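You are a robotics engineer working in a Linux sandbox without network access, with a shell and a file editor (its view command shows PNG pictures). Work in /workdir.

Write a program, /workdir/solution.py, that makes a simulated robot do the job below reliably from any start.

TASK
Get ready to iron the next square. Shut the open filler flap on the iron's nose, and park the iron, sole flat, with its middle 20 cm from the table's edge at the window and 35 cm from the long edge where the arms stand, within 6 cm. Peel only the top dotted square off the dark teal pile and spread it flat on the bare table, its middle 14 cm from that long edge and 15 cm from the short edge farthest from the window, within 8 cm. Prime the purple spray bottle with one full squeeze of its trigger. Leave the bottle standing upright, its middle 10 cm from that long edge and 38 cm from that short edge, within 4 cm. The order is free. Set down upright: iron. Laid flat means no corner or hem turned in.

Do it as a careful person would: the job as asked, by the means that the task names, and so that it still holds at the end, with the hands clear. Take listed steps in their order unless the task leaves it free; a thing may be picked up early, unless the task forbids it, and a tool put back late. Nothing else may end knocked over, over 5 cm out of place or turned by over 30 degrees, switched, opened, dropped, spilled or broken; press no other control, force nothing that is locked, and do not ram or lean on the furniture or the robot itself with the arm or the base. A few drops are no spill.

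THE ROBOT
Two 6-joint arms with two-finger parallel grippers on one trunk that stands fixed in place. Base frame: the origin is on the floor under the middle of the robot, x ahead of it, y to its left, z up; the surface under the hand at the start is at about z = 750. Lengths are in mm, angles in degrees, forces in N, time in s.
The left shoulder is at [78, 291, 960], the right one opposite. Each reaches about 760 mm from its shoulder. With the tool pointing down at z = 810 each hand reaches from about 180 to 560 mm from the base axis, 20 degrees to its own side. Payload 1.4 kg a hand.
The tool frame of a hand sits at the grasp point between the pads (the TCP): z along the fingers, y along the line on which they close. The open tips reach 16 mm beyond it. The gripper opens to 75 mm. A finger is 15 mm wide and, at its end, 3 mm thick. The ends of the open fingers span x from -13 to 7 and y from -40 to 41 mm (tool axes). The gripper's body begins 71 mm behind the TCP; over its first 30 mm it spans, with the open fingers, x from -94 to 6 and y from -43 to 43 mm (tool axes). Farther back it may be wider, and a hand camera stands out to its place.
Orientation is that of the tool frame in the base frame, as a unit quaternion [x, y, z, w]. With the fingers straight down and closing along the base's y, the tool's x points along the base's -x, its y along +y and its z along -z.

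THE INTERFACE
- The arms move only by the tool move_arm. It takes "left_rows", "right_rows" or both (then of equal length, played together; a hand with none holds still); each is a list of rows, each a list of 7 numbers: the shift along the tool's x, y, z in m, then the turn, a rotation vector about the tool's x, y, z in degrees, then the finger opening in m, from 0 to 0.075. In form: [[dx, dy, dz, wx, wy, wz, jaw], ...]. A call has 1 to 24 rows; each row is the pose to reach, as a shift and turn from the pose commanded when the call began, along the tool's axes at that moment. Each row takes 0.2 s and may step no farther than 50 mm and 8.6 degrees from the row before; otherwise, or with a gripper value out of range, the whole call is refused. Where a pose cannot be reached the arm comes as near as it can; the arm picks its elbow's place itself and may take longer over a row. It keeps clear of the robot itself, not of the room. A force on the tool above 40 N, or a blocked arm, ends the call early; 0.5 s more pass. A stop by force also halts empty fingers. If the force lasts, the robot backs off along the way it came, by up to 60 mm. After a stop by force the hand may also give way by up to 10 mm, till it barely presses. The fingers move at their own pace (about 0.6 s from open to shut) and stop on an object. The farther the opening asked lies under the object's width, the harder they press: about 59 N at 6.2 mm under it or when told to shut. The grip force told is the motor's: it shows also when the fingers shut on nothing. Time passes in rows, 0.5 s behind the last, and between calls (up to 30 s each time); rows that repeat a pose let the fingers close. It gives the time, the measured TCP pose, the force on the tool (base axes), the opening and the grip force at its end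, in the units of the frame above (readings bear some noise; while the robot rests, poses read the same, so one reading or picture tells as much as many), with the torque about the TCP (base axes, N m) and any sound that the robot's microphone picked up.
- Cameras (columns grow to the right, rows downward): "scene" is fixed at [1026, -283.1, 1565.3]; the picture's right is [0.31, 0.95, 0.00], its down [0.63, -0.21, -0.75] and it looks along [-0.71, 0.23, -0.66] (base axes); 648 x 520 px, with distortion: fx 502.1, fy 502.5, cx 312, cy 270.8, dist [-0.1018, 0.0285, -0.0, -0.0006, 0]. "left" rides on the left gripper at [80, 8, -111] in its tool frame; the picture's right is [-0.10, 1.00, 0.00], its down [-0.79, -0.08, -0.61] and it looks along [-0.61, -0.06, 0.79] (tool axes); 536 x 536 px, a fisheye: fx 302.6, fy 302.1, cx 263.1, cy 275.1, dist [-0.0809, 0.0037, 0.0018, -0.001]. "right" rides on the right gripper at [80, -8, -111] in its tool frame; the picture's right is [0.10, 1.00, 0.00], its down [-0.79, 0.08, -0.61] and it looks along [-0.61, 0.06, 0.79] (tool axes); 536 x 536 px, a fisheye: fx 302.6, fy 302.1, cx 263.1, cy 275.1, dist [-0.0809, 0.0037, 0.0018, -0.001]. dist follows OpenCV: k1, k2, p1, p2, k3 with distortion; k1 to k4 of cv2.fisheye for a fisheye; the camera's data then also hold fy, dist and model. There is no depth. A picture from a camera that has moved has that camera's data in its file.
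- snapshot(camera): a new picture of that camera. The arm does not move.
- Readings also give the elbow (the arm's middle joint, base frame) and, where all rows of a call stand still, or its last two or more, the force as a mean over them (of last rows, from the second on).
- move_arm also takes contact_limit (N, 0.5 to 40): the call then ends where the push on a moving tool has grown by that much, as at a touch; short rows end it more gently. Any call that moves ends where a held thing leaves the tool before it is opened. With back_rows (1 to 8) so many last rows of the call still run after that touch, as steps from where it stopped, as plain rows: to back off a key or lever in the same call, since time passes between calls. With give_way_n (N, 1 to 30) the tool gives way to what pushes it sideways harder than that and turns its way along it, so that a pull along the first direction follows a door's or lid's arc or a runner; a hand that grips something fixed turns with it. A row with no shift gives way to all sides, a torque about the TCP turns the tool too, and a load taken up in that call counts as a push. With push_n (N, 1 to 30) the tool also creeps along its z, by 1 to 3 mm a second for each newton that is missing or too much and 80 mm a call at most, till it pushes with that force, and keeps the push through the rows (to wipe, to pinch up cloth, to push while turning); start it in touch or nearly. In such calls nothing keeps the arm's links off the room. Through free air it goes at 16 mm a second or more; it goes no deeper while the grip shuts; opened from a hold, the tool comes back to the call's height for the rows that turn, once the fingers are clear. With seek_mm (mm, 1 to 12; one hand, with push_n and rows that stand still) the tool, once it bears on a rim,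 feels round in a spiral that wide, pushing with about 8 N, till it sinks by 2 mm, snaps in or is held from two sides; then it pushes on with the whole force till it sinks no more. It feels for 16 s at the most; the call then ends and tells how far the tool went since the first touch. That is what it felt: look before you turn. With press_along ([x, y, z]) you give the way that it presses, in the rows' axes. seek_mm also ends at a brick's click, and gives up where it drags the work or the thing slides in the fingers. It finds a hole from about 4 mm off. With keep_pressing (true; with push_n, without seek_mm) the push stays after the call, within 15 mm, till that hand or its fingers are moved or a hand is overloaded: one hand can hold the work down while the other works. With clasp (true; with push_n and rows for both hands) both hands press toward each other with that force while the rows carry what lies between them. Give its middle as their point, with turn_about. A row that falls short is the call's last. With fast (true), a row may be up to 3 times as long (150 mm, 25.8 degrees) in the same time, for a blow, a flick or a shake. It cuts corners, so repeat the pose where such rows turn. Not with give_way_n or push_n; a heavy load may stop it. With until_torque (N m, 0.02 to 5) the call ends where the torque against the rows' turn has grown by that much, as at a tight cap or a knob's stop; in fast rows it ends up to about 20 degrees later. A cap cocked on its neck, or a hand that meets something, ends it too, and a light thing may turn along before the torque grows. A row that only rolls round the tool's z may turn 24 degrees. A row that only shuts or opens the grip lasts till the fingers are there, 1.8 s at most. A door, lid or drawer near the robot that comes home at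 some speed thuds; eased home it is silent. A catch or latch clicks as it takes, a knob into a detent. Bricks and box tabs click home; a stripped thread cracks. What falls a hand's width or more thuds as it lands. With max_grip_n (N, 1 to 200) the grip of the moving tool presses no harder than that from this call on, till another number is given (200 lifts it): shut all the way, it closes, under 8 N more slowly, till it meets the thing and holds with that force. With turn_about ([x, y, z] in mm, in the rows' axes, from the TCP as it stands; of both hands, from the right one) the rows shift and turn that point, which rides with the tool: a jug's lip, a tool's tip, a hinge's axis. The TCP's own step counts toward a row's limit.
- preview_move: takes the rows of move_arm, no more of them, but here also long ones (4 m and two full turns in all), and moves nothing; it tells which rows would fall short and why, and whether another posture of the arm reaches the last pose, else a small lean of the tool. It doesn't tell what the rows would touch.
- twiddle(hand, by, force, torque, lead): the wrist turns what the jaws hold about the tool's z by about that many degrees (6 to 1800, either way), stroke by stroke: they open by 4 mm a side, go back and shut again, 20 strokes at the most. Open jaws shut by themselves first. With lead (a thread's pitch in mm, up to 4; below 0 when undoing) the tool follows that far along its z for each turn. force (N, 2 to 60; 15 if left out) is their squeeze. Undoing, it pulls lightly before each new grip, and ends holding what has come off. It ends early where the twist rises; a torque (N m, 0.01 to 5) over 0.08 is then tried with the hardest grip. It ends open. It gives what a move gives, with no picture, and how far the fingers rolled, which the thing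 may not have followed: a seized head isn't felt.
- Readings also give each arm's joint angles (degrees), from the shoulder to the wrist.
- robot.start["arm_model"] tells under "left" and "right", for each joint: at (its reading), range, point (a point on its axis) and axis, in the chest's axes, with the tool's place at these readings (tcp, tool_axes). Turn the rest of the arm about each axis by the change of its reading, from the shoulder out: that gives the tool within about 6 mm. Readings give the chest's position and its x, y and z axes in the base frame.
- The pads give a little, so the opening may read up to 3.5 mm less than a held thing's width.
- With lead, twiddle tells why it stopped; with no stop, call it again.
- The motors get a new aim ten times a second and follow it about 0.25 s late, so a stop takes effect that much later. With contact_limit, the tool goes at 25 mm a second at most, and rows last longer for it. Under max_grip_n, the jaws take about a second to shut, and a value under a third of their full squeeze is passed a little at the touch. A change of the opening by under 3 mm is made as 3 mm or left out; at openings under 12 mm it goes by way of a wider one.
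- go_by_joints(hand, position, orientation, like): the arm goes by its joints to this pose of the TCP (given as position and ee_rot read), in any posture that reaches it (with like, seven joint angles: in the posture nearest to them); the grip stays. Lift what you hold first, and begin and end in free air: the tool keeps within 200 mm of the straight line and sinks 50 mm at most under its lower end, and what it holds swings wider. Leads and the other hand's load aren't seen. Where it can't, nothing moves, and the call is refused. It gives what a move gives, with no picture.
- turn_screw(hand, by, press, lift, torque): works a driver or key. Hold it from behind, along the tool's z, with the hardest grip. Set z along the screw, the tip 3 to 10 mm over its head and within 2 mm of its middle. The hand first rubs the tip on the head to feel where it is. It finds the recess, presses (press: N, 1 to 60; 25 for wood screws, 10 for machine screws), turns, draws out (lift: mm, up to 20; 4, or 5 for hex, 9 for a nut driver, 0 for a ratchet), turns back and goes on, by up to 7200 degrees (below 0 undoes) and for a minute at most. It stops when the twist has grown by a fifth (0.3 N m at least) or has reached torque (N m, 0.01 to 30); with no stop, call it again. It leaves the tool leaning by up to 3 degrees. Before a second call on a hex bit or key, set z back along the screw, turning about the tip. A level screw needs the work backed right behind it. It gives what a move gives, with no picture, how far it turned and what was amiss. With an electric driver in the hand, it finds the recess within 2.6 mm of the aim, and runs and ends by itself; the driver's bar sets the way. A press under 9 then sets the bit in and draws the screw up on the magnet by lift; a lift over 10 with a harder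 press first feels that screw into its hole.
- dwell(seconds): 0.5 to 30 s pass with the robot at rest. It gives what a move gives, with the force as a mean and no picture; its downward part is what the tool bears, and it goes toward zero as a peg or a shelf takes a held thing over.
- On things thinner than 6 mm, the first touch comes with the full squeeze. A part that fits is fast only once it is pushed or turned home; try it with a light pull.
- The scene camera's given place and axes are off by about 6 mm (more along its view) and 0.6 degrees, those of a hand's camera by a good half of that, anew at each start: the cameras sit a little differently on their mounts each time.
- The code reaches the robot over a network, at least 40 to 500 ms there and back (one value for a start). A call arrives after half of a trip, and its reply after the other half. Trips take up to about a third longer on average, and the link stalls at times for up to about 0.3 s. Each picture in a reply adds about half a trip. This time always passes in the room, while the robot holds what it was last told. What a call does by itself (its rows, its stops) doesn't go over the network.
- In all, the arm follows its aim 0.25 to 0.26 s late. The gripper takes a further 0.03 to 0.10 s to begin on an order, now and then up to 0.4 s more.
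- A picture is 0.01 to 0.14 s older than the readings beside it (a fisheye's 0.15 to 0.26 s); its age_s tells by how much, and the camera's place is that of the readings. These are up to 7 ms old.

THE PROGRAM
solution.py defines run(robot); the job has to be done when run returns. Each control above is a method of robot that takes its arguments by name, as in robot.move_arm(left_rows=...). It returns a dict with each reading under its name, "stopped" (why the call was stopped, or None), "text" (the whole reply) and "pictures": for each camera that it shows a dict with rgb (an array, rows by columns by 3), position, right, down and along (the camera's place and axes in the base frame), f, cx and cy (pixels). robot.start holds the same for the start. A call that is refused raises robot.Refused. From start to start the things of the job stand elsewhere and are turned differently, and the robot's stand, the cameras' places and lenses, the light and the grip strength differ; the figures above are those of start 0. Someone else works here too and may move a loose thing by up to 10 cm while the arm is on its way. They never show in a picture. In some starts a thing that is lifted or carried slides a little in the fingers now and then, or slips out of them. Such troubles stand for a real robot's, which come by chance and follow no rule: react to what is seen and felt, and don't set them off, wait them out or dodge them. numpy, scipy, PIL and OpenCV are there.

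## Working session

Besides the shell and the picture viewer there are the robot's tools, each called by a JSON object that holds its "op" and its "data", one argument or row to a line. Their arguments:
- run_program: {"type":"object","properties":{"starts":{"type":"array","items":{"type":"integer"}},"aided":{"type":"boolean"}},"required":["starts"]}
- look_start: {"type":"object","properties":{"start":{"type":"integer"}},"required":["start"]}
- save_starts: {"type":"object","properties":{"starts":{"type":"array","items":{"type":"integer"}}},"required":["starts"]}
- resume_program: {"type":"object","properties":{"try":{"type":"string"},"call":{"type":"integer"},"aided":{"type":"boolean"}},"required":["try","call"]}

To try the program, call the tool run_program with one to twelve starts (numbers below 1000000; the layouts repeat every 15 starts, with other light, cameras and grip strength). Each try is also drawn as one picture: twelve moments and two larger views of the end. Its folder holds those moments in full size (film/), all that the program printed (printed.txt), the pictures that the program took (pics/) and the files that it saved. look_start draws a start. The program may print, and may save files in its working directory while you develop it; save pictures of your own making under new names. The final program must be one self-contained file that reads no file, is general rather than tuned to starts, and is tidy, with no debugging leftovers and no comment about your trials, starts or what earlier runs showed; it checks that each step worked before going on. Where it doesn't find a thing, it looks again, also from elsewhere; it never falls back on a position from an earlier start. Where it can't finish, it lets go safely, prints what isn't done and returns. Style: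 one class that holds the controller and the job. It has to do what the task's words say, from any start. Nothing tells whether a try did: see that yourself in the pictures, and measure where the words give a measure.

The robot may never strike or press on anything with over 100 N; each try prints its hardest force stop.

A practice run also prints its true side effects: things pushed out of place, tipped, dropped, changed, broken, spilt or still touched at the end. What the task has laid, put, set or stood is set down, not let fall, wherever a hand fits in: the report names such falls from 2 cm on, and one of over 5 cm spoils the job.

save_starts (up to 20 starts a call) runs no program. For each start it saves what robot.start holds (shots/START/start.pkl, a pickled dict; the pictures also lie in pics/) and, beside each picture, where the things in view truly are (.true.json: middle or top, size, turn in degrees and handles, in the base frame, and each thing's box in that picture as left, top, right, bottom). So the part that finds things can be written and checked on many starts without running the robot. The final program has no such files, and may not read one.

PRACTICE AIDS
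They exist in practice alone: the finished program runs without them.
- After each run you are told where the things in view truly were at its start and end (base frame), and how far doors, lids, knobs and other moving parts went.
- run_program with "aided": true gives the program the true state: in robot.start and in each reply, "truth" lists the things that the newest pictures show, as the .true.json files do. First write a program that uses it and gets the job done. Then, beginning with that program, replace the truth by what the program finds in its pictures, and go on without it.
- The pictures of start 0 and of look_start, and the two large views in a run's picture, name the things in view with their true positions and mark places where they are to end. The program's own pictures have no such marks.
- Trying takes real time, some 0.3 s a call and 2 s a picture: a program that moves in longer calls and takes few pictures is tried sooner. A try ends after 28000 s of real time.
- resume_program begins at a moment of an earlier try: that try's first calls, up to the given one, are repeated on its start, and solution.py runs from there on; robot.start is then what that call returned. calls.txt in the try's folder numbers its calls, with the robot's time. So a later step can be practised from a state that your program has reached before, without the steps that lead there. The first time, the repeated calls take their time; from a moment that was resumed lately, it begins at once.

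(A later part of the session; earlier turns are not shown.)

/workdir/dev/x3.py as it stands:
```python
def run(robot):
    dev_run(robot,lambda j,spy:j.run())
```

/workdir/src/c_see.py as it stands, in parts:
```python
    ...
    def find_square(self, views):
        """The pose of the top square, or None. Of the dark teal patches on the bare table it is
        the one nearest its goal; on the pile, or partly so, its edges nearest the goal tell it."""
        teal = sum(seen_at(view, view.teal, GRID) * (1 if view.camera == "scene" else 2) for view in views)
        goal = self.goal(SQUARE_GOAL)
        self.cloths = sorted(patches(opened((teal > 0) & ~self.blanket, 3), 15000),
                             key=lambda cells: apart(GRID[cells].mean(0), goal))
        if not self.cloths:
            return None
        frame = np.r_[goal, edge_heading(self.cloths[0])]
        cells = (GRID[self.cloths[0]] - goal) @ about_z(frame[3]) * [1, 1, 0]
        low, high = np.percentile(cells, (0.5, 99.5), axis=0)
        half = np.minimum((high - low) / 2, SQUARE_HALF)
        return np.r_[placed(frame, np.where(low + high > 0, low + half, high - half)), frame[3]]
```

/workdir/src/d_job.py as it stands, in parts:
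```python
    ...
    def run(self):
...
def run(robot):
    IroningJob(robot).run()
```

View /workdir/out/m1.png

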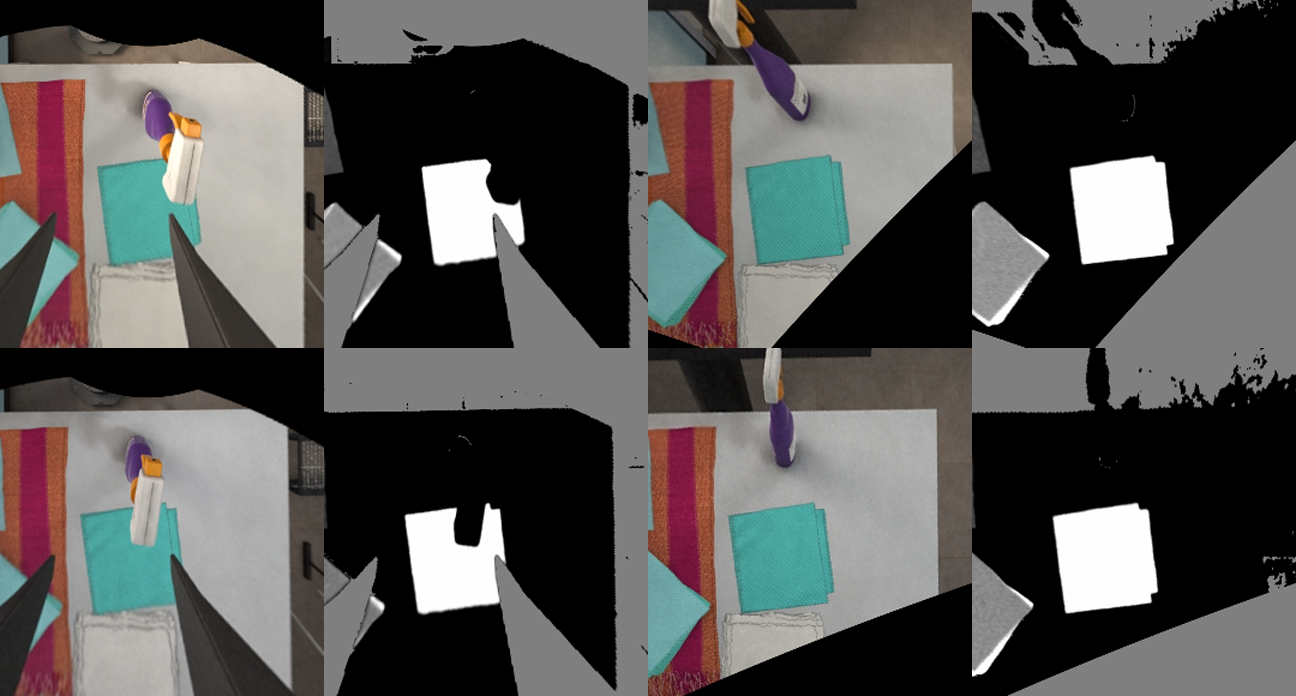

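```bash
cd /workdir; sed -i 's/(1 if view.camera == "scene" else 2) for view/(2 if view.camera == "scene" else 1) for view/' src/c_see.py; dev/build.sh dev/spy.py dev/x3.py; python3 dev/t14.py 008_start1 008_start3 | grep -v spot
```

```text
008_start1 31 [613.  270.6 750.    6.9] err [-3.  13.6] [57357] [8.2 1.  7.8 1.5] False False 1.0
008_start1 72 [382.3 521.7 750.  -11.2] err [-2.7 -0.3] [48870, 57312] [2.4 5.4 1.5 1.8] True True 1.0
008_start3 30 [613.2 231.  750.    7.3] err [-2.8 24. ] [58401] [5.6 1.4 9.5 1.8] False False 1.0
008_start3 70 [370.7 514.9 750.  -13. ] err [-6.3  8.9] [48942, 58356] [13.7  6.   1.4  1.5] False False 1.0
```

{"op": "run_program", "data": {
  "starts": [2,5,7,8,10,11,12,14],
  "aided": true
}}

```text
start 2: the program ran to its end; ended at 320 s after 217 calls; force stops 0; side effects: none; picture: runs/009_start2/film.png
truly, at the start (base frame, mm): iron filler flap middle [362.0, -265.0, 874.0], turned to 78.3 degrees (shut 0.0, open 100.0); iron middle [324.0, -322.0, 812.0], turned -124.0 degrees; white table top [738.0, -25.0, 750.0], turned -90.0 degrees; top dotted square middle [566.0, 208.0, 755.0], its own corners [[428.0, 294.0, 754.0], [460.0, 93.0, 755.0], [700.0, 118.0, 755.0], [679.0, 325.0, 753.0]], 100% lying open; table front corner top [340.0, 450.0, 750.0], turned -90.0 degrees; small spray bottle trigger middle [224.0, 161.0, 930.0], turned to -0.0 degrees (shut 0.0, open 20.0); small spray bottle middle [246.0, 140.0, 862.0], turned -44.0 degrees; iron steam knob middle [341.0, -298.0, 866.0], turned to 0.0 degrees (shut 0.0, open 90.0); iron spray button middle [319.0, -315.0, 868.0], slid to -0.0 (shut 0.0, open 5.0); iron steam button middle [333.0, -324.0, 868.0], slid to -0.0 (shut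 0.0, open 5.0); pale napkin middle [380.0, -214.0, 754.0], its own corners [[261.0, -116.0, 754.0], [269.0, -325.0, 753.0], [498.0, -313.0, 754.0], [492.0, -104.0, 754.0]], 100% lying open; iron heat dial middle [300.0, -358.0, 814.0], turned to 0.0 degrees (shut 0.0, open 270.0); dotted square middle [566.0, 202.0, 752.0], its own corners [[429.0, 293.0, 751.0], [458.0, 79.0, 752.0], [698.0, 110.0, 751.0], [677.0, 324.0, 751.0]], 100% lying open; dotted square middle [565.0, 213.0, 753.0], its own corners [[444.0, 315.0, 752.0], [463.0, 87.0, 754.0], [700.0, 112.0, 753.0], [653.0, 336.0, 752.0]], 100% lying open; dotted square middle [567.0, 205.0, 754.0], its own corners [[430.0, 293.0, 753.0], [460.0, 89.0, 754.0], [701.0, 113.0, 754.0], [678.0, 324.0, 752.0]], 100% lying open; dotted square middle [565.0, 212.0, 752.0], its own corners [[444.0, 316.0, 751.0], [467.0, 82.0, 752.0], [703.0, 112.0, 752.0], [648.0, 339.0, 751.0]], 100% lying open
truly, at the end (base frame, mm): iron filler flap middle [603.0, -447.0, 838.0], turned to -0.0 degrees (shut 0.0, open 100.0); iron middle [535.0, -446.0, 811.0], turned 179.0 degrees; white table top [738.0, -25.0, 750.0], turned -90.0 degrees; top dotted square middle [358.0, 453.0, 751.0], its own corners [[243.0, 560.0, 750.0], [229.0, 368.0, 751.0], [466.0, 335.0, 750.0], [494.0, 541.0, 750.0]], 100% lying open; table front corner top [340.0, 450.0, 750.0], turned -90.0 degrees; small spray bottle trigger middle [263.0, 225.0, 930.0], turned to -0.0 degrees (shut 0.0, open 20.0); small spray bottle middle [294.0, 224.0, 862.0], turned -2.0 degrees; iron steam button middle [538.0, -455.0, 867.0], slid to -0.0 (shut 0.0, open 5.0); iron spray button middle [538.0, -438.0, 867.0], slid to -0.0 (shut 0.0, open 5.0); iron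 heat dial middle [492.0, -446.0, 814.0], turned to 0.0 degrees (shut 0.0, open 270.0); iron steam knob middle [565.0, -447.0, 865.0], turned to 0.0 degrees (shut 0.0, open 90.0); pale napkin middle [380.0, -214.0, 755.0], its own corners [[261.0, -116.0, 754.0], [270.0, -325.0, 755.0], [498.0, -313.0, 754.0], [492.0, -103.0, 754.0]], 100% lying open; striped blanket middle [597.0, -305.0, 752.0], its own corners [[238.0, 53.0, 752.0], [272.0, -667.0, 748.0], [951.0, -661.0, 752.0], [936.0, 57.0, 752.0]], 100% lying open; dotted square middle [565.0, 213.0, 754.0], its own corners [[443.0, 315.0, 752.0], [463.0, 87.0, 754.0], [700.0, 113.0, 753.0], [652.0, 337.0, 752.0]], 100% lying open; dotted square middle [565.0, 216.0, 751.0], its own corners [[442.0, 319.0, 750.0], [465.0, 85.0, 751.0], [702.0, 118.0, 751.0], [650.0, 343.0, 750.0]], 100% lying open; dotted square middle [565.0, 212.0, 752.0], its own corners [[443.0, 315.0, 751.0], [467.0, 82.0, 752.0], [703.0, 112.0, 752.0], [647.0, 339.0, 751.0]], 100% lying open
truly, parts that move: iron filler flap turns from 0 (shut) to 100 (open) degrees: 78.3 at the start, -0 to 78.3 on the way, -0 at the end; small spray bottle trigger turns from 0 (shut) to 20 (open) degrees: -0 at the start, -0 to 20 on the way, -0 at the end; iron steam knob turns from 0 (shut) to 90 (open) degrees: 0 at the start, 0 to 0 on the way, 0 at the end; iron spray button slides from 0 (shut) to 5 (open) mm: -0 at the start, -0 to -0 on the way, -0 at the end; iron steam button slides from 0 (shut) to 5 (open) mm: -0 at the start, -0 to -0 on the way, -0 at the end; iron heat dial turns from 0 (shut) to 270 (open) degrees: 0 at the start, 0 to 0 on the way, 0 at the end
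shut_flap: the iron does not stay put
shut_flap: the iron does not stay put
shut_flap: the iron does not stay put

start 5: the program ran to its end; ended at 169 s after 116 calls; force stops 0; side effects: none; picture: runs/009_start5/film.png
truly, at the start (base frame, mm): iron filler flap middle [392.0, -172.0, 875.0], turned to 78.5 degrees (shut 0.0, open 100.0); iron middle [352.0, -228.0, 813.0], turned -125.0 degrees; white table top [737.0, -25.0, 750.0], turned -90.0 degrees; top dotted square middle [566.0, 207.0, 755.0], its own corners [[428.0, 294.0, 754.0], [460.0, 93.0, 755.0], [700.0, 118.0, 755.0], [679.0, 325.0, 753.0]], 100% lying open; table front corner top [340.0, 450.0, 750.0], turned -90.0 degrees; small spray bottle trigger middle [256.0, 115.0, 930.0], turned to -0.0 degrees (shut 0.0, open 20.0); small spray bottle middle [286.0, 108.0, 862.0], turned -13.0 degrees; iron heat dial middle [327.0, -263.0, 815.0], turned to 0.0 degrees (shut 0.0, open 270.0); iron steam button middle [361.0, -230.0, 868.0], slid to -0.0 (shut 0.0, open 5.0); iron spray button middle [347.0, -220.0, 868.0], slid to -0.0 (shut 0.0, open 5.0); iron steam knob middle [370.0, -204.0, 867.0], turned to 0.0 degrees (shut 0.0, open 90.0); pale napkin middle [383.0, -213.0, 754.0], its own corners [[264.0, -115.0, 754.0], [277.0, -323.0, 757.0], [499.0, -312.0, 754.0], [494.0, -102.0, 754.0]], 100% lying open; dotted square middle [565.0, 213.0, 753.0], its own corners [[444.0, 315.0, 752.0], [463.0, 87.0, 754.0], [700.0, 112.0, 753.0], [653.0, 336.0, 752.0]], 100% lying open; dotted square middle [567.0, 205.0, 754.0], its own corners [[430.0, 293.0, 753.0], [460.0, 89.0, 754.0], [701.0, 113.0, 754.0], [678.0, 324.0, 752.0]], 100% lying open; dotted square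 middle [565.0, 212.0, 752.0], its own corners [[444.0, 316.0, 751.0], [467.0, 81.0, 752.0], [703.0, 112.0, 752.0], [648.0, 339.0, 751.0]], 100% lying open; dotted square middle [566.0, 202.0, 752.0], its own corners [[430.0, 293.0, 751.0], [458.0, 79.0, 752.0], [698.0, 110.0, 751.0], [677.0, 324.0, 751.0]], 100% lying open
truly, at the end (base frame, mm): iron filler flap middle [607.0, -446.0, 838.0], turned to -0.0 degrees (shut 0.0, open 100.0); iron middle [540.0, -446.0, 811.0], turned 180.0 degrees; white table top [737.0, -25.0, 750.0], turned -90.0 degrees; top dotted square middle [363.0, 452.0, 751.0], its own corners [[248.0, 561.0, 758.0], [234.0, 366.0, 751.0], [473.0, 335.0, 750.0], [498.0, 542.0, 750.0]], 100% lying open; table front corner top [340.0, 450.0, 750.0], turned -90.0 degrees; small spray bottle trigger middle [261.0, 225.0, 930.0], turned to -0.0 degrees (shut 0.0, open 20.0); small spray bottle middle [292.0, 224.0, 862.0], turned -3.0 degrees; iron steam button middle [543.0, -454.0, 867.0], slid to -0.0 (shut 0.0, open 5.0); iron spray button middle [543.0, -437.0, 867.0], slid to -0.0 (shut 0.0, open 5.0); iron heat dial middle [497.0, -446.0, 814.0], turned to 0.0 degrees (shut 0.0, open 270.0); iron steam knob middle [569.0, -446.0, 865.0], turned to 0.0 degrees (shut 0.0, open 90.0); pale napkin middle [382.0, -212.0, 755.0], its own corners [[264.0, -114.0, 754.0], [274.0, -323.0, 755.0], [499.0, -312.0, 754.0], [494.0, -102.0, 754.0]], 100% lying open; dotted square middle [564.0, 213.0, 754.0], its own corners [[442.0, 314.0, 752.0], [463.0, 86.0, 754.0], [700.0, 113.0, 753.0], [651.0, 337.0, 752.0]], 100% lying open; dotted square middle [565.0, 216.0, 751.0], its own corners [[441.0, 319.0, 750.0], [466.0, 84.0, 751.0], [702.0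, 118.0, 751.0], [649.0, 343.0, 750.0]], 100% lying open; dotted square middle [564.0, 212.0, 752.0], its own corners [[442.0, 315.0, 751.0], [467.0, 81.0, 752.0], [703.0, 113.0, 752.0], [646.0, 340.0, 751.0]], 100% lying open; dotted square middle [566.0, 205.0, 754.0], its own corners [[429.0, 292.0, 753.0], [460.0, 89.0, 754.0], [700.0, 115.0, 754.0], [676.0, 325.0, 754.0]], 100% lying open
truly, parts that move: iron filler flap turns from 0 (shut) to 100 (open) degrees: 78.5 at the start, -0 to 78.5 on the way, -0 at the end; small spray bottle trigger turns from 0 (shut) to 20 (open) degrees: -0 at the start, -0 to 20 on the way, -0 at the end; iron heat dial turns from 0 (shut) to 270 (open) degrees: 0 at the start, 0 to 0 on the way, 0 at the end; iron steam button slides from 0 (shut) to 5 (open) mm: -0 at the start, -0 to -0 on the way, -0 at the end; iron spray button slides from 0 (shut) to 5 (open) mm: -0 at the start, -0 to -0 on the way, -0 at the end; iron steam knob turns from 0 (shut) to 90 (open) degrees: 0 at the start, 0 to 0 on the way, 0 at the end

start 7: the program ran to its end; ended at 428 s after 267 calls; force stops 0; side effects: none; picture: runs/009_start7/film.png
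truly, at the start (base frame, mm): iron filler flap middle [411.0, -132.0, 874.0], turned to 78.5 degrees (shut 0.0, open 100.0); iron middle [350.0, -161.0, 813.0], turned -155.0 degrees; white table top [687.0, -25.0, 750.0], turned -90.0 degrees; top dotted square middle [516.0, 207.0, 755.0], its own corners [[378.0, 294.0, 754.0], [410.0, 93.0, 755.0], [650.0, 118.0, 755.0], [629.0, 325.0, 753.0]], 100% lying open; table front corner top [290.0, 450.0, 750.0], turned -90.0 degrees; small spray bottle trigger middle [270.0, 125.0, 930.0], turned to -0.0 degrees (shut 0.0, open 20.0); small spray bottle middle [301.0, 121.0, 862.0], turned -7.0 degrees; iron steam button middle [356.0, -167.0, 868.0], slid to -0.0 (shut 0.0, open 5.0); iron heat dial middle [311.0, -180.0, 815.0], turned to 0.0 degrees (shut 0.0, open 270.0); iron spray button middle [349.0, -152.0, 868.0], slid to -0.0 (shut 0.0, open 5.0); iron steam knob middle [376.0, -148.0, 867.0], turned to 0.0 degrees (shut 0.0, open 90.0); pale napkin middle [330.0, -213.0, 754.0], its own corners [[212.0, -116.0, 754.0], [218.0, -322.0, 755.0], [448.0, -312.0, 754.0], [442.0, -103.0, 754.0]], 100% lying open; dotted square middle [515.0, 213.0, 753.0], its own corners [[394.0, 315.0, 752.0], [413.0, 87.0, 754.0], [650.0, 112.0, 753.0], [603.0, 336.0, 752.0]], 100% lying open; dotted square middle [517.0, 205.0, 754.0], its own corners [[380.0, 293.0, 753.0], [410.0, 89.0, 754.0], [651.0, 113.0, 754.0], [628.0, 324.0, 752.0]], 100% lying open; dotted square middle [516.0, 202.0, 752.0], its own corners [[380.0, 293.0, 751.0], [408.0, 79.0, 752.0], [648.0, 110.0, 751.0], [627.0, 324.0, 751.0]], 100% lying open; dotted square middle [515.0, 212.0, 752.0], its own corners [[394.0, 316.0, 751.0], [417.0, 81.0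, 752.0], [653.0, 112.0, 752.0], [598.0, 339.0, 751.0]], 100% lying open
truly, at the end (base frame, mm): iron filler flap middle [571.0, -447.0, 838.0], turned to -0.0 degrees (shut 0.0, open 100.0); iron middle [504.0, -446.0, 811.0], turned 179.0 degrees; white table top [687.0, -25.0, 750.0], turned -90.0 degrees; top dotted square middle [270.0, 426.0, 751.0], its own corners [[124.0, 492.0, 749.0], [177.0, 302.0, 751.0], [412.0, 351.0, 750.0], [367.0, 555.0, 750.0]], 100% lying open; table front corner top [290.0, 450.0, 750.0], turned -90.0 degrees; small spray bottle trigger middle [220.0, 222.0, 930.0], turned to -0.0 degrees (shut 0.0, open 20.0); small spray bottle middle [251.0, 222.0, 862.0], turned 0.0 degrees; iron steam button middle [507.0, -455.0, 867.0], slid to -0.0 (shut 0.0, open 5.0); iron spray button middle [507.0, -438.0, 867.0], slid to -0.0 (shut 0.0, open 5.0); iron heat dial middle [460.0, -446.0, 814.0], turned to 0.0 degrees (shut 0.0, open 270.0); iron steam knob middle [533.0, -447.0, 865.0], turned to 0.0 degrees (shut 0.0, open 90.0); pale napkin middle [330.0, -213.0, 755.0], its own corners [[212.0, -115.0, 754.0], [218.0, -322.0, 755.0], [448.0, -312.0, 754.0], [442.0, -103.0, 754.0]], 100% lying open; striped blanket middle [547.0, -305.0, 752.0], its own corners [[188.0, 53.0, 752.0], [215.0, -668.0, 748.0], [900.0, -661.0, 752.0], [886.0, 57.0, 752.0]], 100% lying open; dotted square middle [515.0, 213.0, 754.0], its own corners [[394.0, 314.0, 752.0], [413.0, 87.0, 754.0], [650.0, 112.0, 753.0], [603.0, 336.0, 752.0]], 100% lying open; dotted square middle [515.0, 216.0, 751.0], its own corners [[393.0, 319.0, 750.0], [416.0, 85.0, 751.0], [652.0, 117.0, 751.0], [600.0, 342.0, 750.0]], 100% lying open; dotted square middle [515.0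, 212.0, 752.0], its own corners [[393.0, 315.0, 751.0], [417.0, 81.0, 752.0], [653.0, 112.0, 752.0], [597.0, 339.0, 751.0]], 100% lying open
truly, parts that move: iron filler flap turns from 0 (shut) to 100 (open) degrees: 78.5 at the start, -0 to 78.5 on the way, -0 at the end; small spray bottle trigger turns from 0 (shut) to 20 (open) degrees: -0 at the start, -0 to 20 on the way, -0 at the end; iron steam button slides from 0 (shut) to 5 (open) mm: -0 at the start, -0 to -0 on the way, -0 at the end; iron heat dial turns from 0 (shut) to 270 (open) degrees: 0 at the start, 0 to 0 on the way, 0 at the end; iron spray button slides from 0 (shut) to 5 (open) mm: -0 at the start, -0 to -0 on the way, -0 at the end; iron steam knob turns from 0 (shut) to 90 (open) degrees: 0 at the start, 0 to 0 on the way, 0 at the end
spread_square: the left hand was held up: out of reach
Not done: spread the square

start 8: the program ran to its end; ended at 186 s after 117 calls; force stops 0; side effects: none; picture: runs/009_start8/film.png
truly, at the start (base frame, mm): iron filler flap middle [374.0, -157.0, 875.0], turned to 79.0 degrees (shut 0.0, open 100.0); iron middle [313.0, -185.0, 812.0], turned -156.0 degrees; white table top [737.0, -25.0, 750.0], turned -90.0 degrees; top dotted square middle [566.0, 207.0, 755.0], its own corners [[428.0, 294.0, 754.0], [460.0, 93.0, 755.0], [700.0, 118.0, 755.0], [679.0, 325.0, 753.0]], 100% lying open; table front corner top [340.0, 450.0, 750.0], turned -90.0 degrees; small spray bottle trigger middle [263.0, 139.0, 930.0], turned to -0.0 degrees (shut 0.0, open 20.0); small spray bottle middle [289.0, 122.0, 862.0], turned -32.0 degrees; iron spray button middle [312.0, -176.0, 868.0], slid to -0.0 (shut 0.0, open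 5.0); iron steam knob middle [339.0, -173.0, 867.0], turned to 0.0 degrees (shut 0.0, open 90.0); iron steam button middle [318.0, -192.0, 868.0], slid to -0.0 (shut 0.0, open 5.0); iron heat dial middle [273.0, -203.0, 814.0], turned to 0.0 degrees (shut 0.0, open 270.0); pale napkin middle [381.0, -214.0, 754.0], its own corners [[263.0, -118.0, 754.0], [269.0, -321.0, 755.0], [500.0, -313.0, 754.0], [492.0, -103.0, 754.0]], 100% lying open; dotted square middle [565.0, 213.0, 753.0], its own corners [[444.0, 315.0, 752.0], [463.0, 87.0, 754.0], [700.0, 112.0, 753.0], [653.0, 336.0, 752.0]], 100% lying open; dotted square middle [566.0, 202.0, 752.0], its own corners [[430.0, 293.0, 751.0], [458.0, 79.0, 752.0], [698.0, 110.0, 751.0], [677.0, 324.0, 751.0]], 100% lying open; dotted square middle [567.0, 205.0, 754.0], its own corners [[430.0, 293.0, 753.0], [460.0, 89.0, 754.0], [701.0, 113.0, 754.0], [678.0, 324.0, 752.0]], 100% lying open; dotted square middle [565.0, 212.0, 752.0], its own corners [[444.0, 316.0, 751.0], [467.0, 81.0, 752.0], [703.0, 112.0, 752.0], [648.0, 339.0, 751.0]], 100% lying open
truly, at the end (base frame, mm): iron filler flap middle [612.0, -445.0, 838.0], turned to -0.0 degrees (shut 0.0, open 100.0); iron middle [544.0, -444.0, 811.0], turned 179.0 degrees; white table top [737.0, -25.0, 750.0], turned -90.0 degrees; top dotted square middle [363.0, 456.0, 751.0], its own corners [[242.0, 555.0, 754.0], [239.0, 364.0, 751.0], [479.0, 345.0, 750.0], [493.0, 553.0, 750.0]], 100% lying open; table front corner top [340.0, 450.0, 750.0], turned -90.0 degrees; small spray bottle trigger middle [262.0, 227.0, 930.0], turned to -0.0 degrees (shut 0.0, open 20.0); small spray bottle middle [293.0, 225.0, 862.0], turned -4.0 degrees; iron steam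 button middle [547.0, -453.0, 867.0], slid to -0.0 (shut 0.0, open 5.0); iron spray button middle [548.0, -436.0, 867.0], slid to -0.0 (shut 0.0, open 5.0); iron heat dial middle [501.0, -444.0, 814.0], turned to 0.0 degrees (shut 0.0, open 270.0); iron steam knob middle [574.0, -445.0, 865.0], turned to 0.0 degrees (shut 0.0, open 90.0); pale napkin middle [381.0, -214.0, 755.0], its own corners [[263.0, -118.0, 754.0], [269.0, -321.0, 755.0], [500.0, -313.0, 754.0], [492.0, -103.0, 754.0]], 100% lying open; striped blanket middle [598.0, -305.0, 752.0], its own corners [[238.0, 53.0, 752.0], [281.0, -666.0, 749.0], [951.0, -661.0, 752.0], [936.0, 57.0, 752.0]], 100% lying open; dotted square middle [564.0, 213.0, 754.0], its own corners [[443.0, 314.0, 752.0], [463.0, 87.0, 754.0], [700.0, 113.0, 753.0], [652.0, 337.0, 752.0]], 100% lying open; dotted square middle [565.0, 216.0, 751.0], its own corners [[442.0, 319.0, 750.0], [466.0, 84.0, 751.0], [702.0, 118.0, 751.0], [649.0, 343.0, 750.0]], 100% lying open; dotted square middle [565.0, 212.0, 752.0], its own corners [[442.0, 315.0, 751.0], [467.0, 81.0, 752.0], [703.0, 112.0, 752.0], [646.0, 339.0, 751.0]], 100% lying open
truly, parts that move: iron filler flap turns from 0 (shut) to 100 (open) degrees: 79 at the start, -0 to 79 on the way, -0 at the end; small spray bottle trigger turns from 0 (shut) to 20 (open) degrees: -0 at the start, -0 to 20 on the way, -0 at the end; iron spray button slides from 0 (shut) to 5 (open) mm: -0 at the start, -0 to -0 on the way, -0 at the end; iron steam knob turns from 0 (shut) to 90 (open) degrees: 0 at the start, 0 to 0 on the way, 0 at the end; iron steam button slides from 0 (shut) to 5 (open) mm: -0 at the start, -0 to -0 on the way, -0 at the end; iron heat dial turns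 from 0 (shut) to 270 (open) degrees: 0 at the start, 0 to 0 on the way, 0 at the end

start 10: the program ran to its end; ended at 176 s after 117 calls; force stops 0; side effects: none; picture: runs/009_start10/film.png
truly, at the start (base frame, mm): iron filler flap middle [395.0, -207.0, 875.0], turned to 78.6 degrees (shut 0.0, open 100.0); iron middle [330.0, -228.0, 813.0], turned -162.0 degrees; white table top [737.0, -25.0, 750.0], turned -90.0 degrees; top dotted square middle [566.0, 207.0, 755.0], its own corners [[428.0, 294.0, 754.0], [460.0, 93.0, 755.0], [700.0, 118.0, 755.0], [679.0, 325.0, 753.0]], 100% lying open; table front corner top [340.0, 450.0, 750.0], turned -90.0 degrees; small spray bottle trigger middle [276.0, 165.0, 930.0], turned to -0.0 degrees (shut 0.0, open 20.0); small spray bottle middle [256.0, 142.0, 862.0], turned -132.0 degrees; iron steam button middle [335.0, -235.0, 868.0], slid to -0.0 (shut 0.0, open 5.0); iron spray button middle [330.0, -219.0, 868.0], slid to -0.0 (shut 0.0, open 5.0); iron steam knob middle [358.0, -219.0, 867.0], turned to 0.0 degrees (shut 0.0, open 90.0); iron heat dial middle [289.0, -242.0, 815.0], turned to 0.0 degrees (shut 0.0, open 270.0); pale napkin middle [379.0, -213.0, 754.0], its own corners [[262.0, -114.0, 754.0], [266.0, -320.0, 756.0], [497.0, -313.0, 754.0], [492.0, -103.0, 754.0]], 100% lying open; dotted square middle [565.0, 213.0, 753.0], its own corners [[444.0, 315.0, 752.0], [463.0, 87.0, 754.0], [700.0, 112.0, 753.0], [653.0, 336.0, 752.0]], 100% lying open; dotted square middle [566.0, 202.0, 752.0], its own corners [[430.0, 293.0, 751.0], [458.0, 79.0, 752.0], [698.0, 110.0, 751.0], [677.0, 324.0, 751.0]], 100% lying open; dotted square middle [567.0, 205.0, 754.0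], its own corners [[430.0, 293.0, 753.0], [460.0, 89.0, 754.0], [701.0, 113.0, 754.0], [678.0, 324.0, 752.0]], 100% lying open; dotted square middle [565.0, 212.0, 752.0], its own corners [[444.0, 316.0, 751.0], [467.0, 81.0, 752.0], [703.0, 112.0, 752.0], [648.0, 339.0, 751.0]], 100% lying open
truly, at the end (base frame, mm): iron filler flap middle [614.0, -443.0, 838.0], turned to -0.0 degrees (shut 0.0, open 100.0); iron middle [546.0, -443.0, 811.0], turned 180.0 degrees; white table top [737.0, -25.0, 750.0], turned -90.0 degrees; top dotted square middle [361.0, 459.0, 751.0], its own corners [[242.0, 562.0, 754.0], [240.0, 366.0, 751.0], [477.0, 349.0, 750.0], [489.0, 557.0, 750.0]], 100% lying open; table front corner top [340.0, 450.0, 750.0], turned -90.0 degrees; small spray bottle trigger middle [328.0, 211.0, 930.0], turned to -0.0 degrees (shut 0.0, open 20.0); small spray bottle middle [299.0, 221.0, 862.0], turned 160.0 degrees; iron steam button middle [549.0, -451.0, 867.0], slid to -0.0 (shut 0.0, open 5.0); iron spray button middle [550.0, -434.0, 867.0], slid to -0.0 (shut 0.0, open 5.0); iron heat dial middle [503.0, -442.0, 814.0], turned to 0.0 degrees (shut 0.0, open 270.0); iron steam knob middle [576.0, -443.0, 865.0], turned to 0.0 degrees (shut 0.0, open 90.0); pale napkin middle [379.0, -213.0, 755.0], its own corners [[262.0, -114.0, 754.0], [266.0, -320.0, 755.0], [497.0, -313.0, 754.0], [492.0, -104.0, 754.0]], 100% lying open; striped blanket middle [598.0, -305.0, 752.0], its own corners [[238.0, 53.0, 752.0], [287.0, -664.0, 748.0], [951.0, -661.0, 752.0], [936.0, 57.0, 752.0]], 100% lying open; dotted square middle [563.0, 213.0, 754.0], its own corners [[442.0, 315.0, 752.0], [463.0, 87.0, 754.0], [699.0, 114.0, 753.0], [651.0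, 338.0, 752.0]], 100% lying open; dotted square middle [564.0, 217.0, 751.0], its own corners [[441.0, 320.0, 750.0], [465.0, 84.0, 751.0], [701.0, 119.0, 751.0], [648.0, 343.0, 750.0]], 100% lying open; dotted square middle [564.0, 213.0, 752.0], its own corners [[441.0, 316.0, 751.0], [467.0, 81.0, 752.0], [702.0, 113.0, 752.0], [645.0, 340.0, 751.0]], 100% lying open
truly, parts that move: iron filler flap turns from 0 (shut) to 100 (open) degrees: 78.6 at the start, -0 to 78.6 on the way, -0 at the end; small spray bottle trigger turns from 0 (shut) to 20 (open) degrees: -0 at the start, -0 to 20 on the way, -0 at the end; iron steam button slides from 0 (shut) to 5 (open) mm: -0 at the start, -0 to -0 on the way, -0 at the end; iron spray button slides from 0 (shut) to 5 (open) mm: -0 at the start, -0 to -0 on the way, -0 at the end; iron steam knob turns from 0 (shut) to 90 (open) degrees: 0 at the start, 0 to 0 on the way, 0 at the end; iron heat dial turns from 0 (shut) to 270 (open) degrees: 0 at the start, 0 to 0 on the way, 0 at the end

start 11: the program ran to its end; ended at 176 s after 107 calls; force stops 0; side effects: none; picture: runs/009_start11/film.png
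truly, at the start (base frame, mm): iron filler flap middle [424.0, -149.0, 874.0], turned to 78.4 degrees (shut 0.0, open 100.0); iron middle [379.0, -200.0, 813.0], turned -131.0 degrees; white table top [737.0, -25.0, 750.0], turned -90.0 degrees; top dotted square middle [566.0, 207.0, 755.0], its own corners [[428.0, 294.0, 754.0], [460.0, 93.0, 755.0], [700.0, 118.0, 755.0], [679.0, 325.0, 753.0]], 100% lying open; table front corner top [340.0, 450.0, 750.0], turned -90.0 degrees; small spray bottle trigger middle [261.0, 131.0, 930.0], turned to -0.0 degrees (shut 0.0, open 20.0); small spray bottle middle [238.0, 152.0, 862.0], turned 137.0 degrees; iron heat dial middle [350.0, -233.0, 815.0], turned to 0.0 degrees (shut 0.0, open 270.0); iron steam button middle [387.0, -204.0, 868.0], slid to -0.0 (shut 0.0, open 5.0); iron spray button middle [375.0, -192.0, 868.0], slid to -0.0 (shut 0.0, open 5.0); iron steam knob middle [398.0, -178.0, 867.0], turned to 0.0 degrees (shut 0.0, open 90.0); pale napkin middle [385.0, -209.0, 754.0], its own corners [[265.0, -112.0, 755.0], [278.0, -320.0, 755.0], [503.0, -308.0, 754.0], [496.0, -98.0, 755.0]], 100% lying open; striped blanket middle [597.0, -305.0, 752.0], its own corners [[238.0, 53.0, 752.0], [262.0, -668.0, 750.0], [951.0, -661.0, 752.0], [936.0, 57.0, 752.0]], 100% lying open; dotted square middle [566.0, 202.0, 752.0], its own corners [[430.0, 293.0, 751.0], [458.0, 79.0, 752.0], [698.0, 110.0, 751.0], [677.0, 324.0, 751.0]], 100% lying open; dotted square middle [567.0, 205.0, 754.0], its own corners [[430.0, 293.0, 753.0], [460.0, 89.0, 754.0], [701.0, 113.0, 754.0], [678.0, 324.0, 752.0]], 100% lying open; dotted square middle [565.0, 213.0, 753.0], its own corners [[444.0, 315.0, 752.0], [463.0, 87.0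, 754.0], [700.0, 112.0, 753.0], [653.0, 336.0, 752.0]], 100% lying open
truly, at the end (base frame, mm): iron filler flap middle [614.0, -445.0, 838.0], turned to -0.0 degrees (shut 0.0, open 100.0); iron middle [546.0, -445.0, 811.0], turned 179.0 degrees; white table top [737.0, -25.0, 750.0], turned -90.0 degrees; top dotted square middle [359.0, 449.0, 751.0], its own corners [[250.0, 561.0, 750.0], [226.0, 371.0, 751.0], [460.0, 326.0, 750.0], [499.0, 531.0, 750.0]], 100% lying open; table front corner top [340.0, 450.0, 750.0], turned -90.0 degrees; small spray bottle trigger middle [329.0, 211.0, 930.0], turned to -0.0 degrees (shut 0.0, open 20.0); small spray bottle middle [299.0, 219.0, 862.0], turned 166.0 degrees; iron steam button middle [549.0, -453.0, 867.0], slid to -0.0 (shut 0.0, open 5.0); iron spray button middle [550.0, -436.0, 867.0], slid to -0.0 (shut 0.0, open 5.0); iron heat dial middle [503.0, -444.0, 814.0], turned to 0.0 degrees (shut 0.0, open 270.0); iron steam knob middle [576.0, -445.0, 865.0], turned to 0.0 degrees (shut 0.0, open 90.0); pale napkin middle [385.0, -209.0, 755.0], its own corners [[266.0, -112.0, 755.0], [277.0, -320.0, 755.0], [503.0, -308.0, 754.0], [496.0, -98.0, 755.0]], 100% lying open; striped blanket middle [598.0, -305.0, 752.0], its own corners [[238.0, 53.0, 752.0], [270.0, -667.0, 746.0], [951.0, -661.0, 752.0], [936.0, 57.0, 752.0]], 100% lying open; dotted square middle [565.0, 213.0, 754.0], its own corners [[444.0, 315.0, 752.0], [463.0, 87.0, 754.0], [700.0, 113.0, 753.0], [652.0, 337.0, 752.0]], 100% lying open; dotted square middle [565.0, 216.0, 751.0], its own corners [[442.0, 319.0, 750.0], [465.0, 85.0, 751.0], [702.0, 117.0, 751.0], [650.0, 342.0, 750.0]], 100% lying open; dotted square middle [565.0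, 212.0, 752.0], its own corners [[443.0, 315.0, 751.0], [467.0, 82.0, 752.0], [703.0, 112.0, 752.0], [647.0, 339.0, 751.0]], 100% lying open
truly, parts that move: iron filler flap turns from 0 (shut) to 100 (open) degrees: 78.4 at the start, -0 to 78.4 on the way, -0 at the end; small spray bottle trigger turns from 0 (shut) to 20 (open) degrees: -0 at the start, -0 to 20 on the way, -0 at the end; iron heat dial turns from 0 (shut) to 270 (open) degrees: 0 at the start, 0 to 0 on the way, 0 at the end; iron steam button slides from 0 (shut) to 5 (open) mm: -0 at the start, -0 to -0 on the way, -0 at the end; iron spray button slides from 0 (shut) to 5 (open) mm: -0 at the start, -0 to -0 on the way, -0 at the end; iron steam knob turns from 0 (shut) to 90 (open) degrees: 0 at the start, 0 to 0 on the way, 0 at the end

start 12: the program ran to its end; ended at 157 s after 111 calls; force stops 0; side effects: none; picture: runs/009_start12/film.png
truly, at the start (base frame, mm): iron filler flap middle [436.0, -197.0, 875.0], turned to 78.7 degrees (shut 0.0, open 100.0); iron middle [379.0, -234.0, 812.0], turned -147.0 degrees; white table top [738.0, 25.0, 750.0], turned -90.0 degrees; top dotted square middle [566.0, 257.0, 755.0], its own corners [[428.0, 344.0, 754.0], [460.0, 143.0, 755.0], [700.0, 168.0, 755.0], [679.0, 375.0, 753.0]], 100% lying open; table front corner top [340.0, 500.0, 750.0], turned -90.0 degrees; small spray bottle trigger middle [338.0, 214.0, 930.0], turned to -0.0 degrees (shut 0.0, open 20.0); small spray bottle middle [369.0, 219.0, 862.0], turned 8.0 degrees; iron steam button middle [386.0, -240.0, 868.0], slid to -0.0 (shut 0.0, open 5.0); iron spray button middle [377.0, -226.0, 868.0], slid to -0.0 (shut 0.0, open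 5.0); iron heat dial middle [342.0, -258.0, 814.0], turned to 0.0 degrees (shut 0.0, open 270.0); iron steam knob middle [403.0, -218.0, 867.0], turned to 0.0 degrees (shut 0.0, open 90.0); pale napkin middle [380.0, -165.0, 754.0], its own corners [[261.0, -66.0, 754.0], [269.0, -275.0, 757.0], [498.0, -262.0, 754.0], [492.0, -55.0, 754.0]], 100% lying open; dotted square middle [566.0, 252.0, 752.0], its own corners [[430.0, 343.0, 751.0], [458.0, 129.0, 752.0], [698.0, 160.0, 751.0], [677.0, 374.0, 751.0]], 100% lying open; dotted square middle [567.0, 255.0, 754.0], its own corners [[431.0, 343.0, 753.0], [460.0, 139.0, 754.0], [701.0, 163.0, 754.0], [678.0, 374.0, 752.0]], 100% lying open; dotted square middle [565.0, 263.0, 753.0], its own corners [[444.0, 365.0, 752.0], [463.0, 137.0, 754.0], [700.0, 162.0, 753.0], [653.0, 386.0, 752.0]], 100% lying open; dotted square middle [567.0, 253.0, 753.0], its own corners [[429.0, 345.0, 751.0], [461.0, 133.0, 753.0], [702.0, 159.0, 753.0], [678.0, 375.0, 751.0]], 100% lying open
truly, at the end (base frame, mm): iron filler flap middle [609.0, -393.0, 838.0], turned to -0.0 degrees (shut 0.0, open 100.0); iron middle [542.0, -392.0, 811.0], turned 180.0 degrees; white table top [738.0, 25.0, 750.0], turned -90.0 degrees; top dotted square middle [363.0, 502.0, 751.0], its own corners [[241.0, 595.0, 758.0], [242.0, 405.0, 751.0], [483.0, 396.0, 750.0], [488.0, 604.0, 750.0]], 100% lying open; table front corner top [340.0, 500.0, 750.0], turned -90.0 degrees; small spray bottle trigger middle [261.0, 273.0, 930.0], turned to -0.0 degrees (shut 0.0, open 20.0); small spray bottle middle [292.0, 273.0, 862.0], turned 0.0 degrees; iron steam button middle [545.0, -401.0, 867.0], slid to -0.0 (shut 0.0, open 5.0); iron heat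 dial middle [499.0, -392.0, 814.0], turned to 0.0 degrees (shut 0.0, open 270.0); iron spray button middle [545.0, -384.0, 867.0], slid to -0.0 (shut 0.0, open 5.0); iron steam knob middle [572.0, -393.0, 865.0], turned to 0.0 degrees (shut 0.0, open 90.0); dotted square middle [564.0, 263.0, 754.0], its own corners [[443.0, 365.0, 752.0], [463.0, 137.0, 754.0], [700.0, 163.0, 753.0], [652.0, 387.0, 752.0]], 100% lying open; dotted square middle [565.0, 266.0, 751.0], its own corners [[442.0, 369.0, 750.0], [466.0, 134.0, 751.0], [702.0, 168.0, 751.0], [649.0, 393.0, 750.0]], 100% lying open; dotted square middle [565.0, 262.0, 752.0], its own corners [[442.0, 365.0, 751.0], [467.0, 131.0, 752.0], [703.0, 162.0, 752.0], [647.0, 389.0, 751.0]], 100% lying open; dotted square middle [566.0, 255.0, 754.0], its own corners [[429.0, 342.0, 752.0], [460.0, 139.0, 754.0], [700.0, 164.0, 754.0], [677.0, 375.0, 754.0]], 100% lying open; dotted square middle [567.0, 253.0, 753.0], its own corners [[428.0, 344.0, 751.0], [461.0, 132.0, 753.0], [702.0, 160.0, 753.0], [677.0, 376.0, 751.0]], 100% lying open
truly, parts that move: iron filler flap turns from 0 (shut) to 100 (open) degrees: 78.7 at the start, -0 to 78.7 on the way, -0 at the end; small spray bottle trigger turns from 0 (shut) to 20 (open) degrees: -0 at the start, -0 to 20 on the way, -0 at the end; iron steam button slides from 0 (shut) to 5 (open) mm: -0 at the start, -0 to -0 on the way, -0 at the end; iron spray button slides from 0 (shut) to 5 (open) mm: -0 at the start, -0 to -0 on the way, -0 at the end; iron heat dial turns from 0 (shut) to 270 (open) degrees: 0 at the start, 0 to 0 on the way, 0 at the end; iron steam knob turns from 0 (shut) to 90 (open) degrees: 0 at the start, 0 to 0 on the way, 0 at the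 end

start 14: the program ran to its end; ended at 234 s after 140 calls; force stops 0; side effects: none; picture: runs/009_start14/film.png
truly, at the start (base frame, mm): iron filler flap middle [458.0, -154.0, 874.0], turned to 78.4 degrees (shut 0.0, open 100.0); iron middle [437.0, -219.0, 813.0], turned -107.0 degrees; white table top [737.0, -25.0, 750.0], turned -90.0 degrees; top dotted square middle [566.0, 207.0, 755.0], its own corners [[428.0, 294.0, 754.0], [460.0, 93.0, 755.0], [700.0, 118.0, 755.0], [679.0, 325.0, 753.0]], 100% lying open; table front corner top [340.0, 450.0, 750.0], turned -90.0 degrees; small spray bottle trigger middle [226.0, 120.0, 930.0], turned to -0.0 degrees (shut 0.0, open 20.0); small spray bottle middle [257.0, 118.0, 862.0], turned -4.0 degrees; iron heat dial middle [425.0, -260.0, 815.0], turned to 0.0 degrees (shut 0.0, open 270.0); iron spray button middle [430.0, -214.0, 868.0], slid to -0.0 (shut 0.0, open 5.0); iron steam button middle [447.0, -219.0, 868.0], slid to -0.0 (shut 0.0, open 5.0); iron steam knob middle [446.0, -191.0, 867.0], turned to 0.0 degrees (shut 0.0, open 90.0); pale napkin middle [379.0, -211.0, 755.0], its own corners [[260.0, -115.0, 754.0], [272.0, -324.0, 755.0], [501.0, -303.0, 754.0], [478.0, -96.0, 754.0]], 100% lying open; dotted square middle [566.0, 202.0, 752.0], its own corners [[430.0, 293.0, 751.0], [458.0, 79.0, 752.0], [698.0, 110.0, 751.0], [677.0, 324.0, 751.0]], 100% lying open; dotted square middle [565.0, 213.0, 753.0], its own corners [[444.0, 315.0, 752.0], [463.0, 87.0, 754.0], [700.0, 112.0, 753.0], [653.0, 336.0, 752.0]], 100% lying open; dotted square middle [567.0, 205.0, 754.0], its own corners [[430.0, 293.0, 753.0], [460.0, 89.0, 754.0], [701.0, 113.0, 754.0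], [678.0, 324.0, 752.0]], 100% lying open; dotted square middle [565.0, 212.0, 752.0], its own corners [[444.0, 316.0, 751.0], [467.0, 81.0, 752.0], [703.0, 112.0, 752.0], [648.0, 339.0, 751.0]], 100% lying open
truly, at the end (base frame, mm): iron filler flap middle [613.0, -447.0, 838.0], turned to -0.0 degrees (shut 0.0, open 100.0); iron middle [545.0, -447.0, 811.0], turned 180.0 degrees; white table top [737.0, -25.0, 750.0], turned -90.0 degrees; top dotted square middle [357.0, 445.0, 751.0], its own corners [[241.0, 546.0, 751.0], [230.0, 358.0, 751.0], [468.0, 330.0, 750.0], [490.0, 537.0, 750.0]], 100% lying open; table front corner top [340.0, 450.0, 750.0], turned -90.0 degrees; small spray bottle trigger middle [262.0, 221.0, 930.0], turned to -0.0 degrees (shut 0.0, open 20.0); small spray bottle middle [293.0, 220.0, 862.0], turned -1.0 degrees; iron steam button middle [548.0, -455.0, 867.0], slid to -0.0 (shut 0.0, open 5.0); iron spray button middle [548.0, -438.0, 867.0], slid to -0.0 (shut 0.0, open 5.0); iron heat dial middle [502.0, -446.0, 814.0], turned to 0.0 degrees (shut 0.0, open 270.0); iron steam knob middle [575.0, -447.0, 865.0], turned to 0.0 degrees (shut 0.0, open 90.0); pale napkin middle [379.0, -211.0, 755.0], its own corners [[260.0, -115.0, 754.0], [272.0, -324.0, 755.0], [501.0, -303.0, 754.0], [481.0, -97.0, 754.0]], 100% lying open; striped blanket middle [597.0, -305.0, 752.0], its own corners [[238.0, 53.0, 752.0], [258.0, -669.0, 750.0], [951.0, -661.0, 752.0], [936.0, 57.0, 752.0]], 100% lying open; dotted square middle [564.0, 214.0, 754.0], its own corners [[443.0, 316.0, 752.0], [462.0, 88.0, 754.0], [699.0, 113.0, 752.0], [652.0, 337.0, 752.0]], 100% lying open; dotted square middle [564.0, 217.0, 751.0], its own corners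 [[442.0, 321.0, 750.0], [464.0, 86.0, 751.0], [701.0, 118.0, 751.0], [650.0, 343.0, 750.0]], 100% lying open; dotted square middle [564.0, 213.0, 752.0], its own corners [[443.0, 317.0, 751.0], [466.0, 82.0, 752.0], [702.0, 112.0, 751.0], [647.0, 340.0, 751.0]], 100% lying open
truly, parts that move: iron filler flap turns from 0 (shut) to 100 (open) degrees: 78.4 at the start, -0 to 78.4 on the way, -0 at the end; small spray bottle trigger turns from 0 (shut) to 20 (open) degrees: -0 at the start, -0 to 20 on the way, -0 at the end; iron heat dial turns from 0 (shut) to 270 (open) degrees: 0 at the start, 0 to 0 on the way, 0 at the end; iron spray button slides from 0 (shut) to 5 (open) mm: -0 at the start, -0 to -0 on the way, -0 at the end; iron steam button slides from 0 (shut) to 5 (open) mm: -0 at the start, -0 to -0 on the way, -0 at the end; iron steam knob turns from 0 (shut) to 90 (open) degrees: 0 at the start, 0 to 0 on the way, 0 at the end
```

```bash
cd /workdir; sed -n '/>> shut_flap/,/!! shut_flap/p' runs/009_start2/notes.txt | sed 's/; top.*//' | cut -c1-170 | head -24; for s in 2 5 7 8 10 11 12 14; do echo == $s; grep -E "<< (square_spread|pinch|find_square)|!!" runs/009_start$s/notes.txt | cut -c1-120 | tail -n +4 | head -24; done
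```

```text
>> shut_flap
#35 t50 r n10 [ 373.9 -248.5  950.9   54.6    0.1] miss [ 0. -1.  2. -0.  0.] F [-2. -1. -0.] w 75.0 0  
#36 pic right er flap 78.3; iron [324, -322, 812] h56 tilt1
#37 pic scene er flap 78.3; iron [324, -322, 812] h56 tilt1
<< find_iron [ 314.6 -323.5  753.    56.5]
#38 t53 r n3 [ 361.8 -255.2  945.6   56.6   -0.4] miss [ 3.  1. -3.  0. -0.] F [5. 2. 0.] w 75.0 0  
#39 pic right er flap 78.3; iron [324, -322, 812] h56 tilt1
#40 pic scene er flap 78.3; iron [324, -322, 812] h56 tilt1
<< find_iron [ 325.7 -276.7  753.    58.6]
#41 t56 r n4 [ 372.2 -209.4  950.3   58.9    0.4] miss [ 5. -1.  1.  0.  0.] F [-0. -0. -1.] w 75.0 0  
#42 pic right er flap 78.3; iron [324, -322, 812] h56 tilt1
#43 pic scene er flap 78.3; iron [324, -322, 812] h56 tilt1
<< find_iron [ 314.1 -324.3  753.    53.2]
#44 t59 r n4 [ 362.6 -259.7  946.6   53.3   -0.4] miss [ 0.  0. -2.  0. -0.] F [4. 1. 2.] w 75.0 0  
#45 pic right er flap 78.3; iron [324, -322, 812] h56 tilt1
#46 pic scene er flap 78.3; iron [324, -322, 812] h56 tilt1
<< find_iron [ 325.1 -277.   753.    58.3]
!! shut_flap RuntimeError('the iron does not stay put')
>> shut_flap
#50 t66 r n5 [ 369.  -210.9  956.8   58.7    0.4] miss [ 2. -2.  8.  0.  0.] F [ 0. -0.  2.] w 75.0 0  
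#51 t67 r n3 [ 366.7 -206.7  948.8   58.4   -0.1] miss [1. 0. 8. 0. 0.] F [ 0. -1.  1.] w 75.0 0  
#52 pic right er flap 78.3; iron [324, -322, 812] h56 tilt1
#53 pic scene er flap 78.3; iron [324, -322, 812] h56 tilt1
<< find_iron [ 301.2 -315.1  753.   -83.6]
== 2
<< find_square [557.8 215.8 750.    6.3] [56412]
<< square_spread False [8.6 1.7 9.  1.3]
<< find_square [557.6 216.1 750.    6.4] [56790]
<< pinch True
<< find_square [353.8 450.5 750.   -6.9] [47682, 56142]
<< square_spread True [7.6 6.  0.9 2.6]
<< square_spread True [7.6 6.  0.9 2.6]
== 5
<< pinch True
<< find_square [342.5 458.8 750.   -4.9] [48735, 57015]
<< square_spread True [3.2 4.2 1.4 1.4]
<< square_spread True [3.2 4.2 1.4 1.4]
== 7
<< pinch True
<< find_square [316.6 453.1 750.   -5.4] [39447, 56853]
<< square_spread False [4.6 9.  1.1 1.8]
<< find_square [315.7 453.3 750.   -5.2] [39177, 56844]
<< pinch False
<< square_spread False [3.1 8.9 1.9 3. ]
<< find_square [308.8 446.7 750.   -2.9] [38610, 56790]
<< pinch False
<< square_spread False [2.6 5.3 0.3 1.9]
<< find_square [303.  442.3 750.   -0.4] [37944, 56799]
<< pinch False
<< square_spread False [3.9 6.2 1.4 1.5]
<< find_square [295.6 434.2 750.    0.9] [38736, 56844]
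<< pinch False
<< square_spread False [5.2 1.8 1.4 1.5]
<< find_square [295.6 432.8 750.    0.6] [38619, 56673]
<< pinch False
<< square_spread False [2.7 5.5 1.8 0.6]
<< find_square [290.2 429.1 750.    2.3] [39258, 56826]
<< square_spread False [4.3 3.6 1.6 1.2]
<< find_square [289.4 429.2 750.    2.1] [38655, 56601]
<< pinch False
<< square_spread False [4.9 3.5 1.9 0.5]
<< find_square [287.5 425.6 750.    4.6] [38502, 56682]
== 8
<< pinch True
<< find_square [359.7 454.3 750.   -2.6] [48510, 57132]
<< square_spread True [6.3 5.2 1.3 0.9]
<< square_spread True [6.3 5.2 1.3 0.9]
== 10
<< pinch True
<< find_square [358.1 462.8 750.   -2.7] [48609, 57753]
<< square_spread True [3.2 6.5 1.5 0.5]
<< square_spread True [3.2 6.5 1.5 0.5]
== 11
<< pinch True
<< find_square [354.5 446.3 750.   -9.7] [48213, 57177]
<< square_spread True [8.3 4.7 1.3 1. ]
<< square_spread True [8.3 4.7 1.3 1. ]
== 12
<< pinch True
<< find_square [360.  508.7 750.    0.5] [48384, 55152]
<< square_spread True [9.7 4.3 0.4 1.3]
<< square_spread True [9.7 4.3 0.4 1.3]
== 14
<< pinch True
<< find_square [360.4 443.1 750.   -4.8] [47817, 57024]
<< square_spread True [11.3  5.6  1.2  1.3]
<< square_spread True [11.3  5.6  1.2  1.3]
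```

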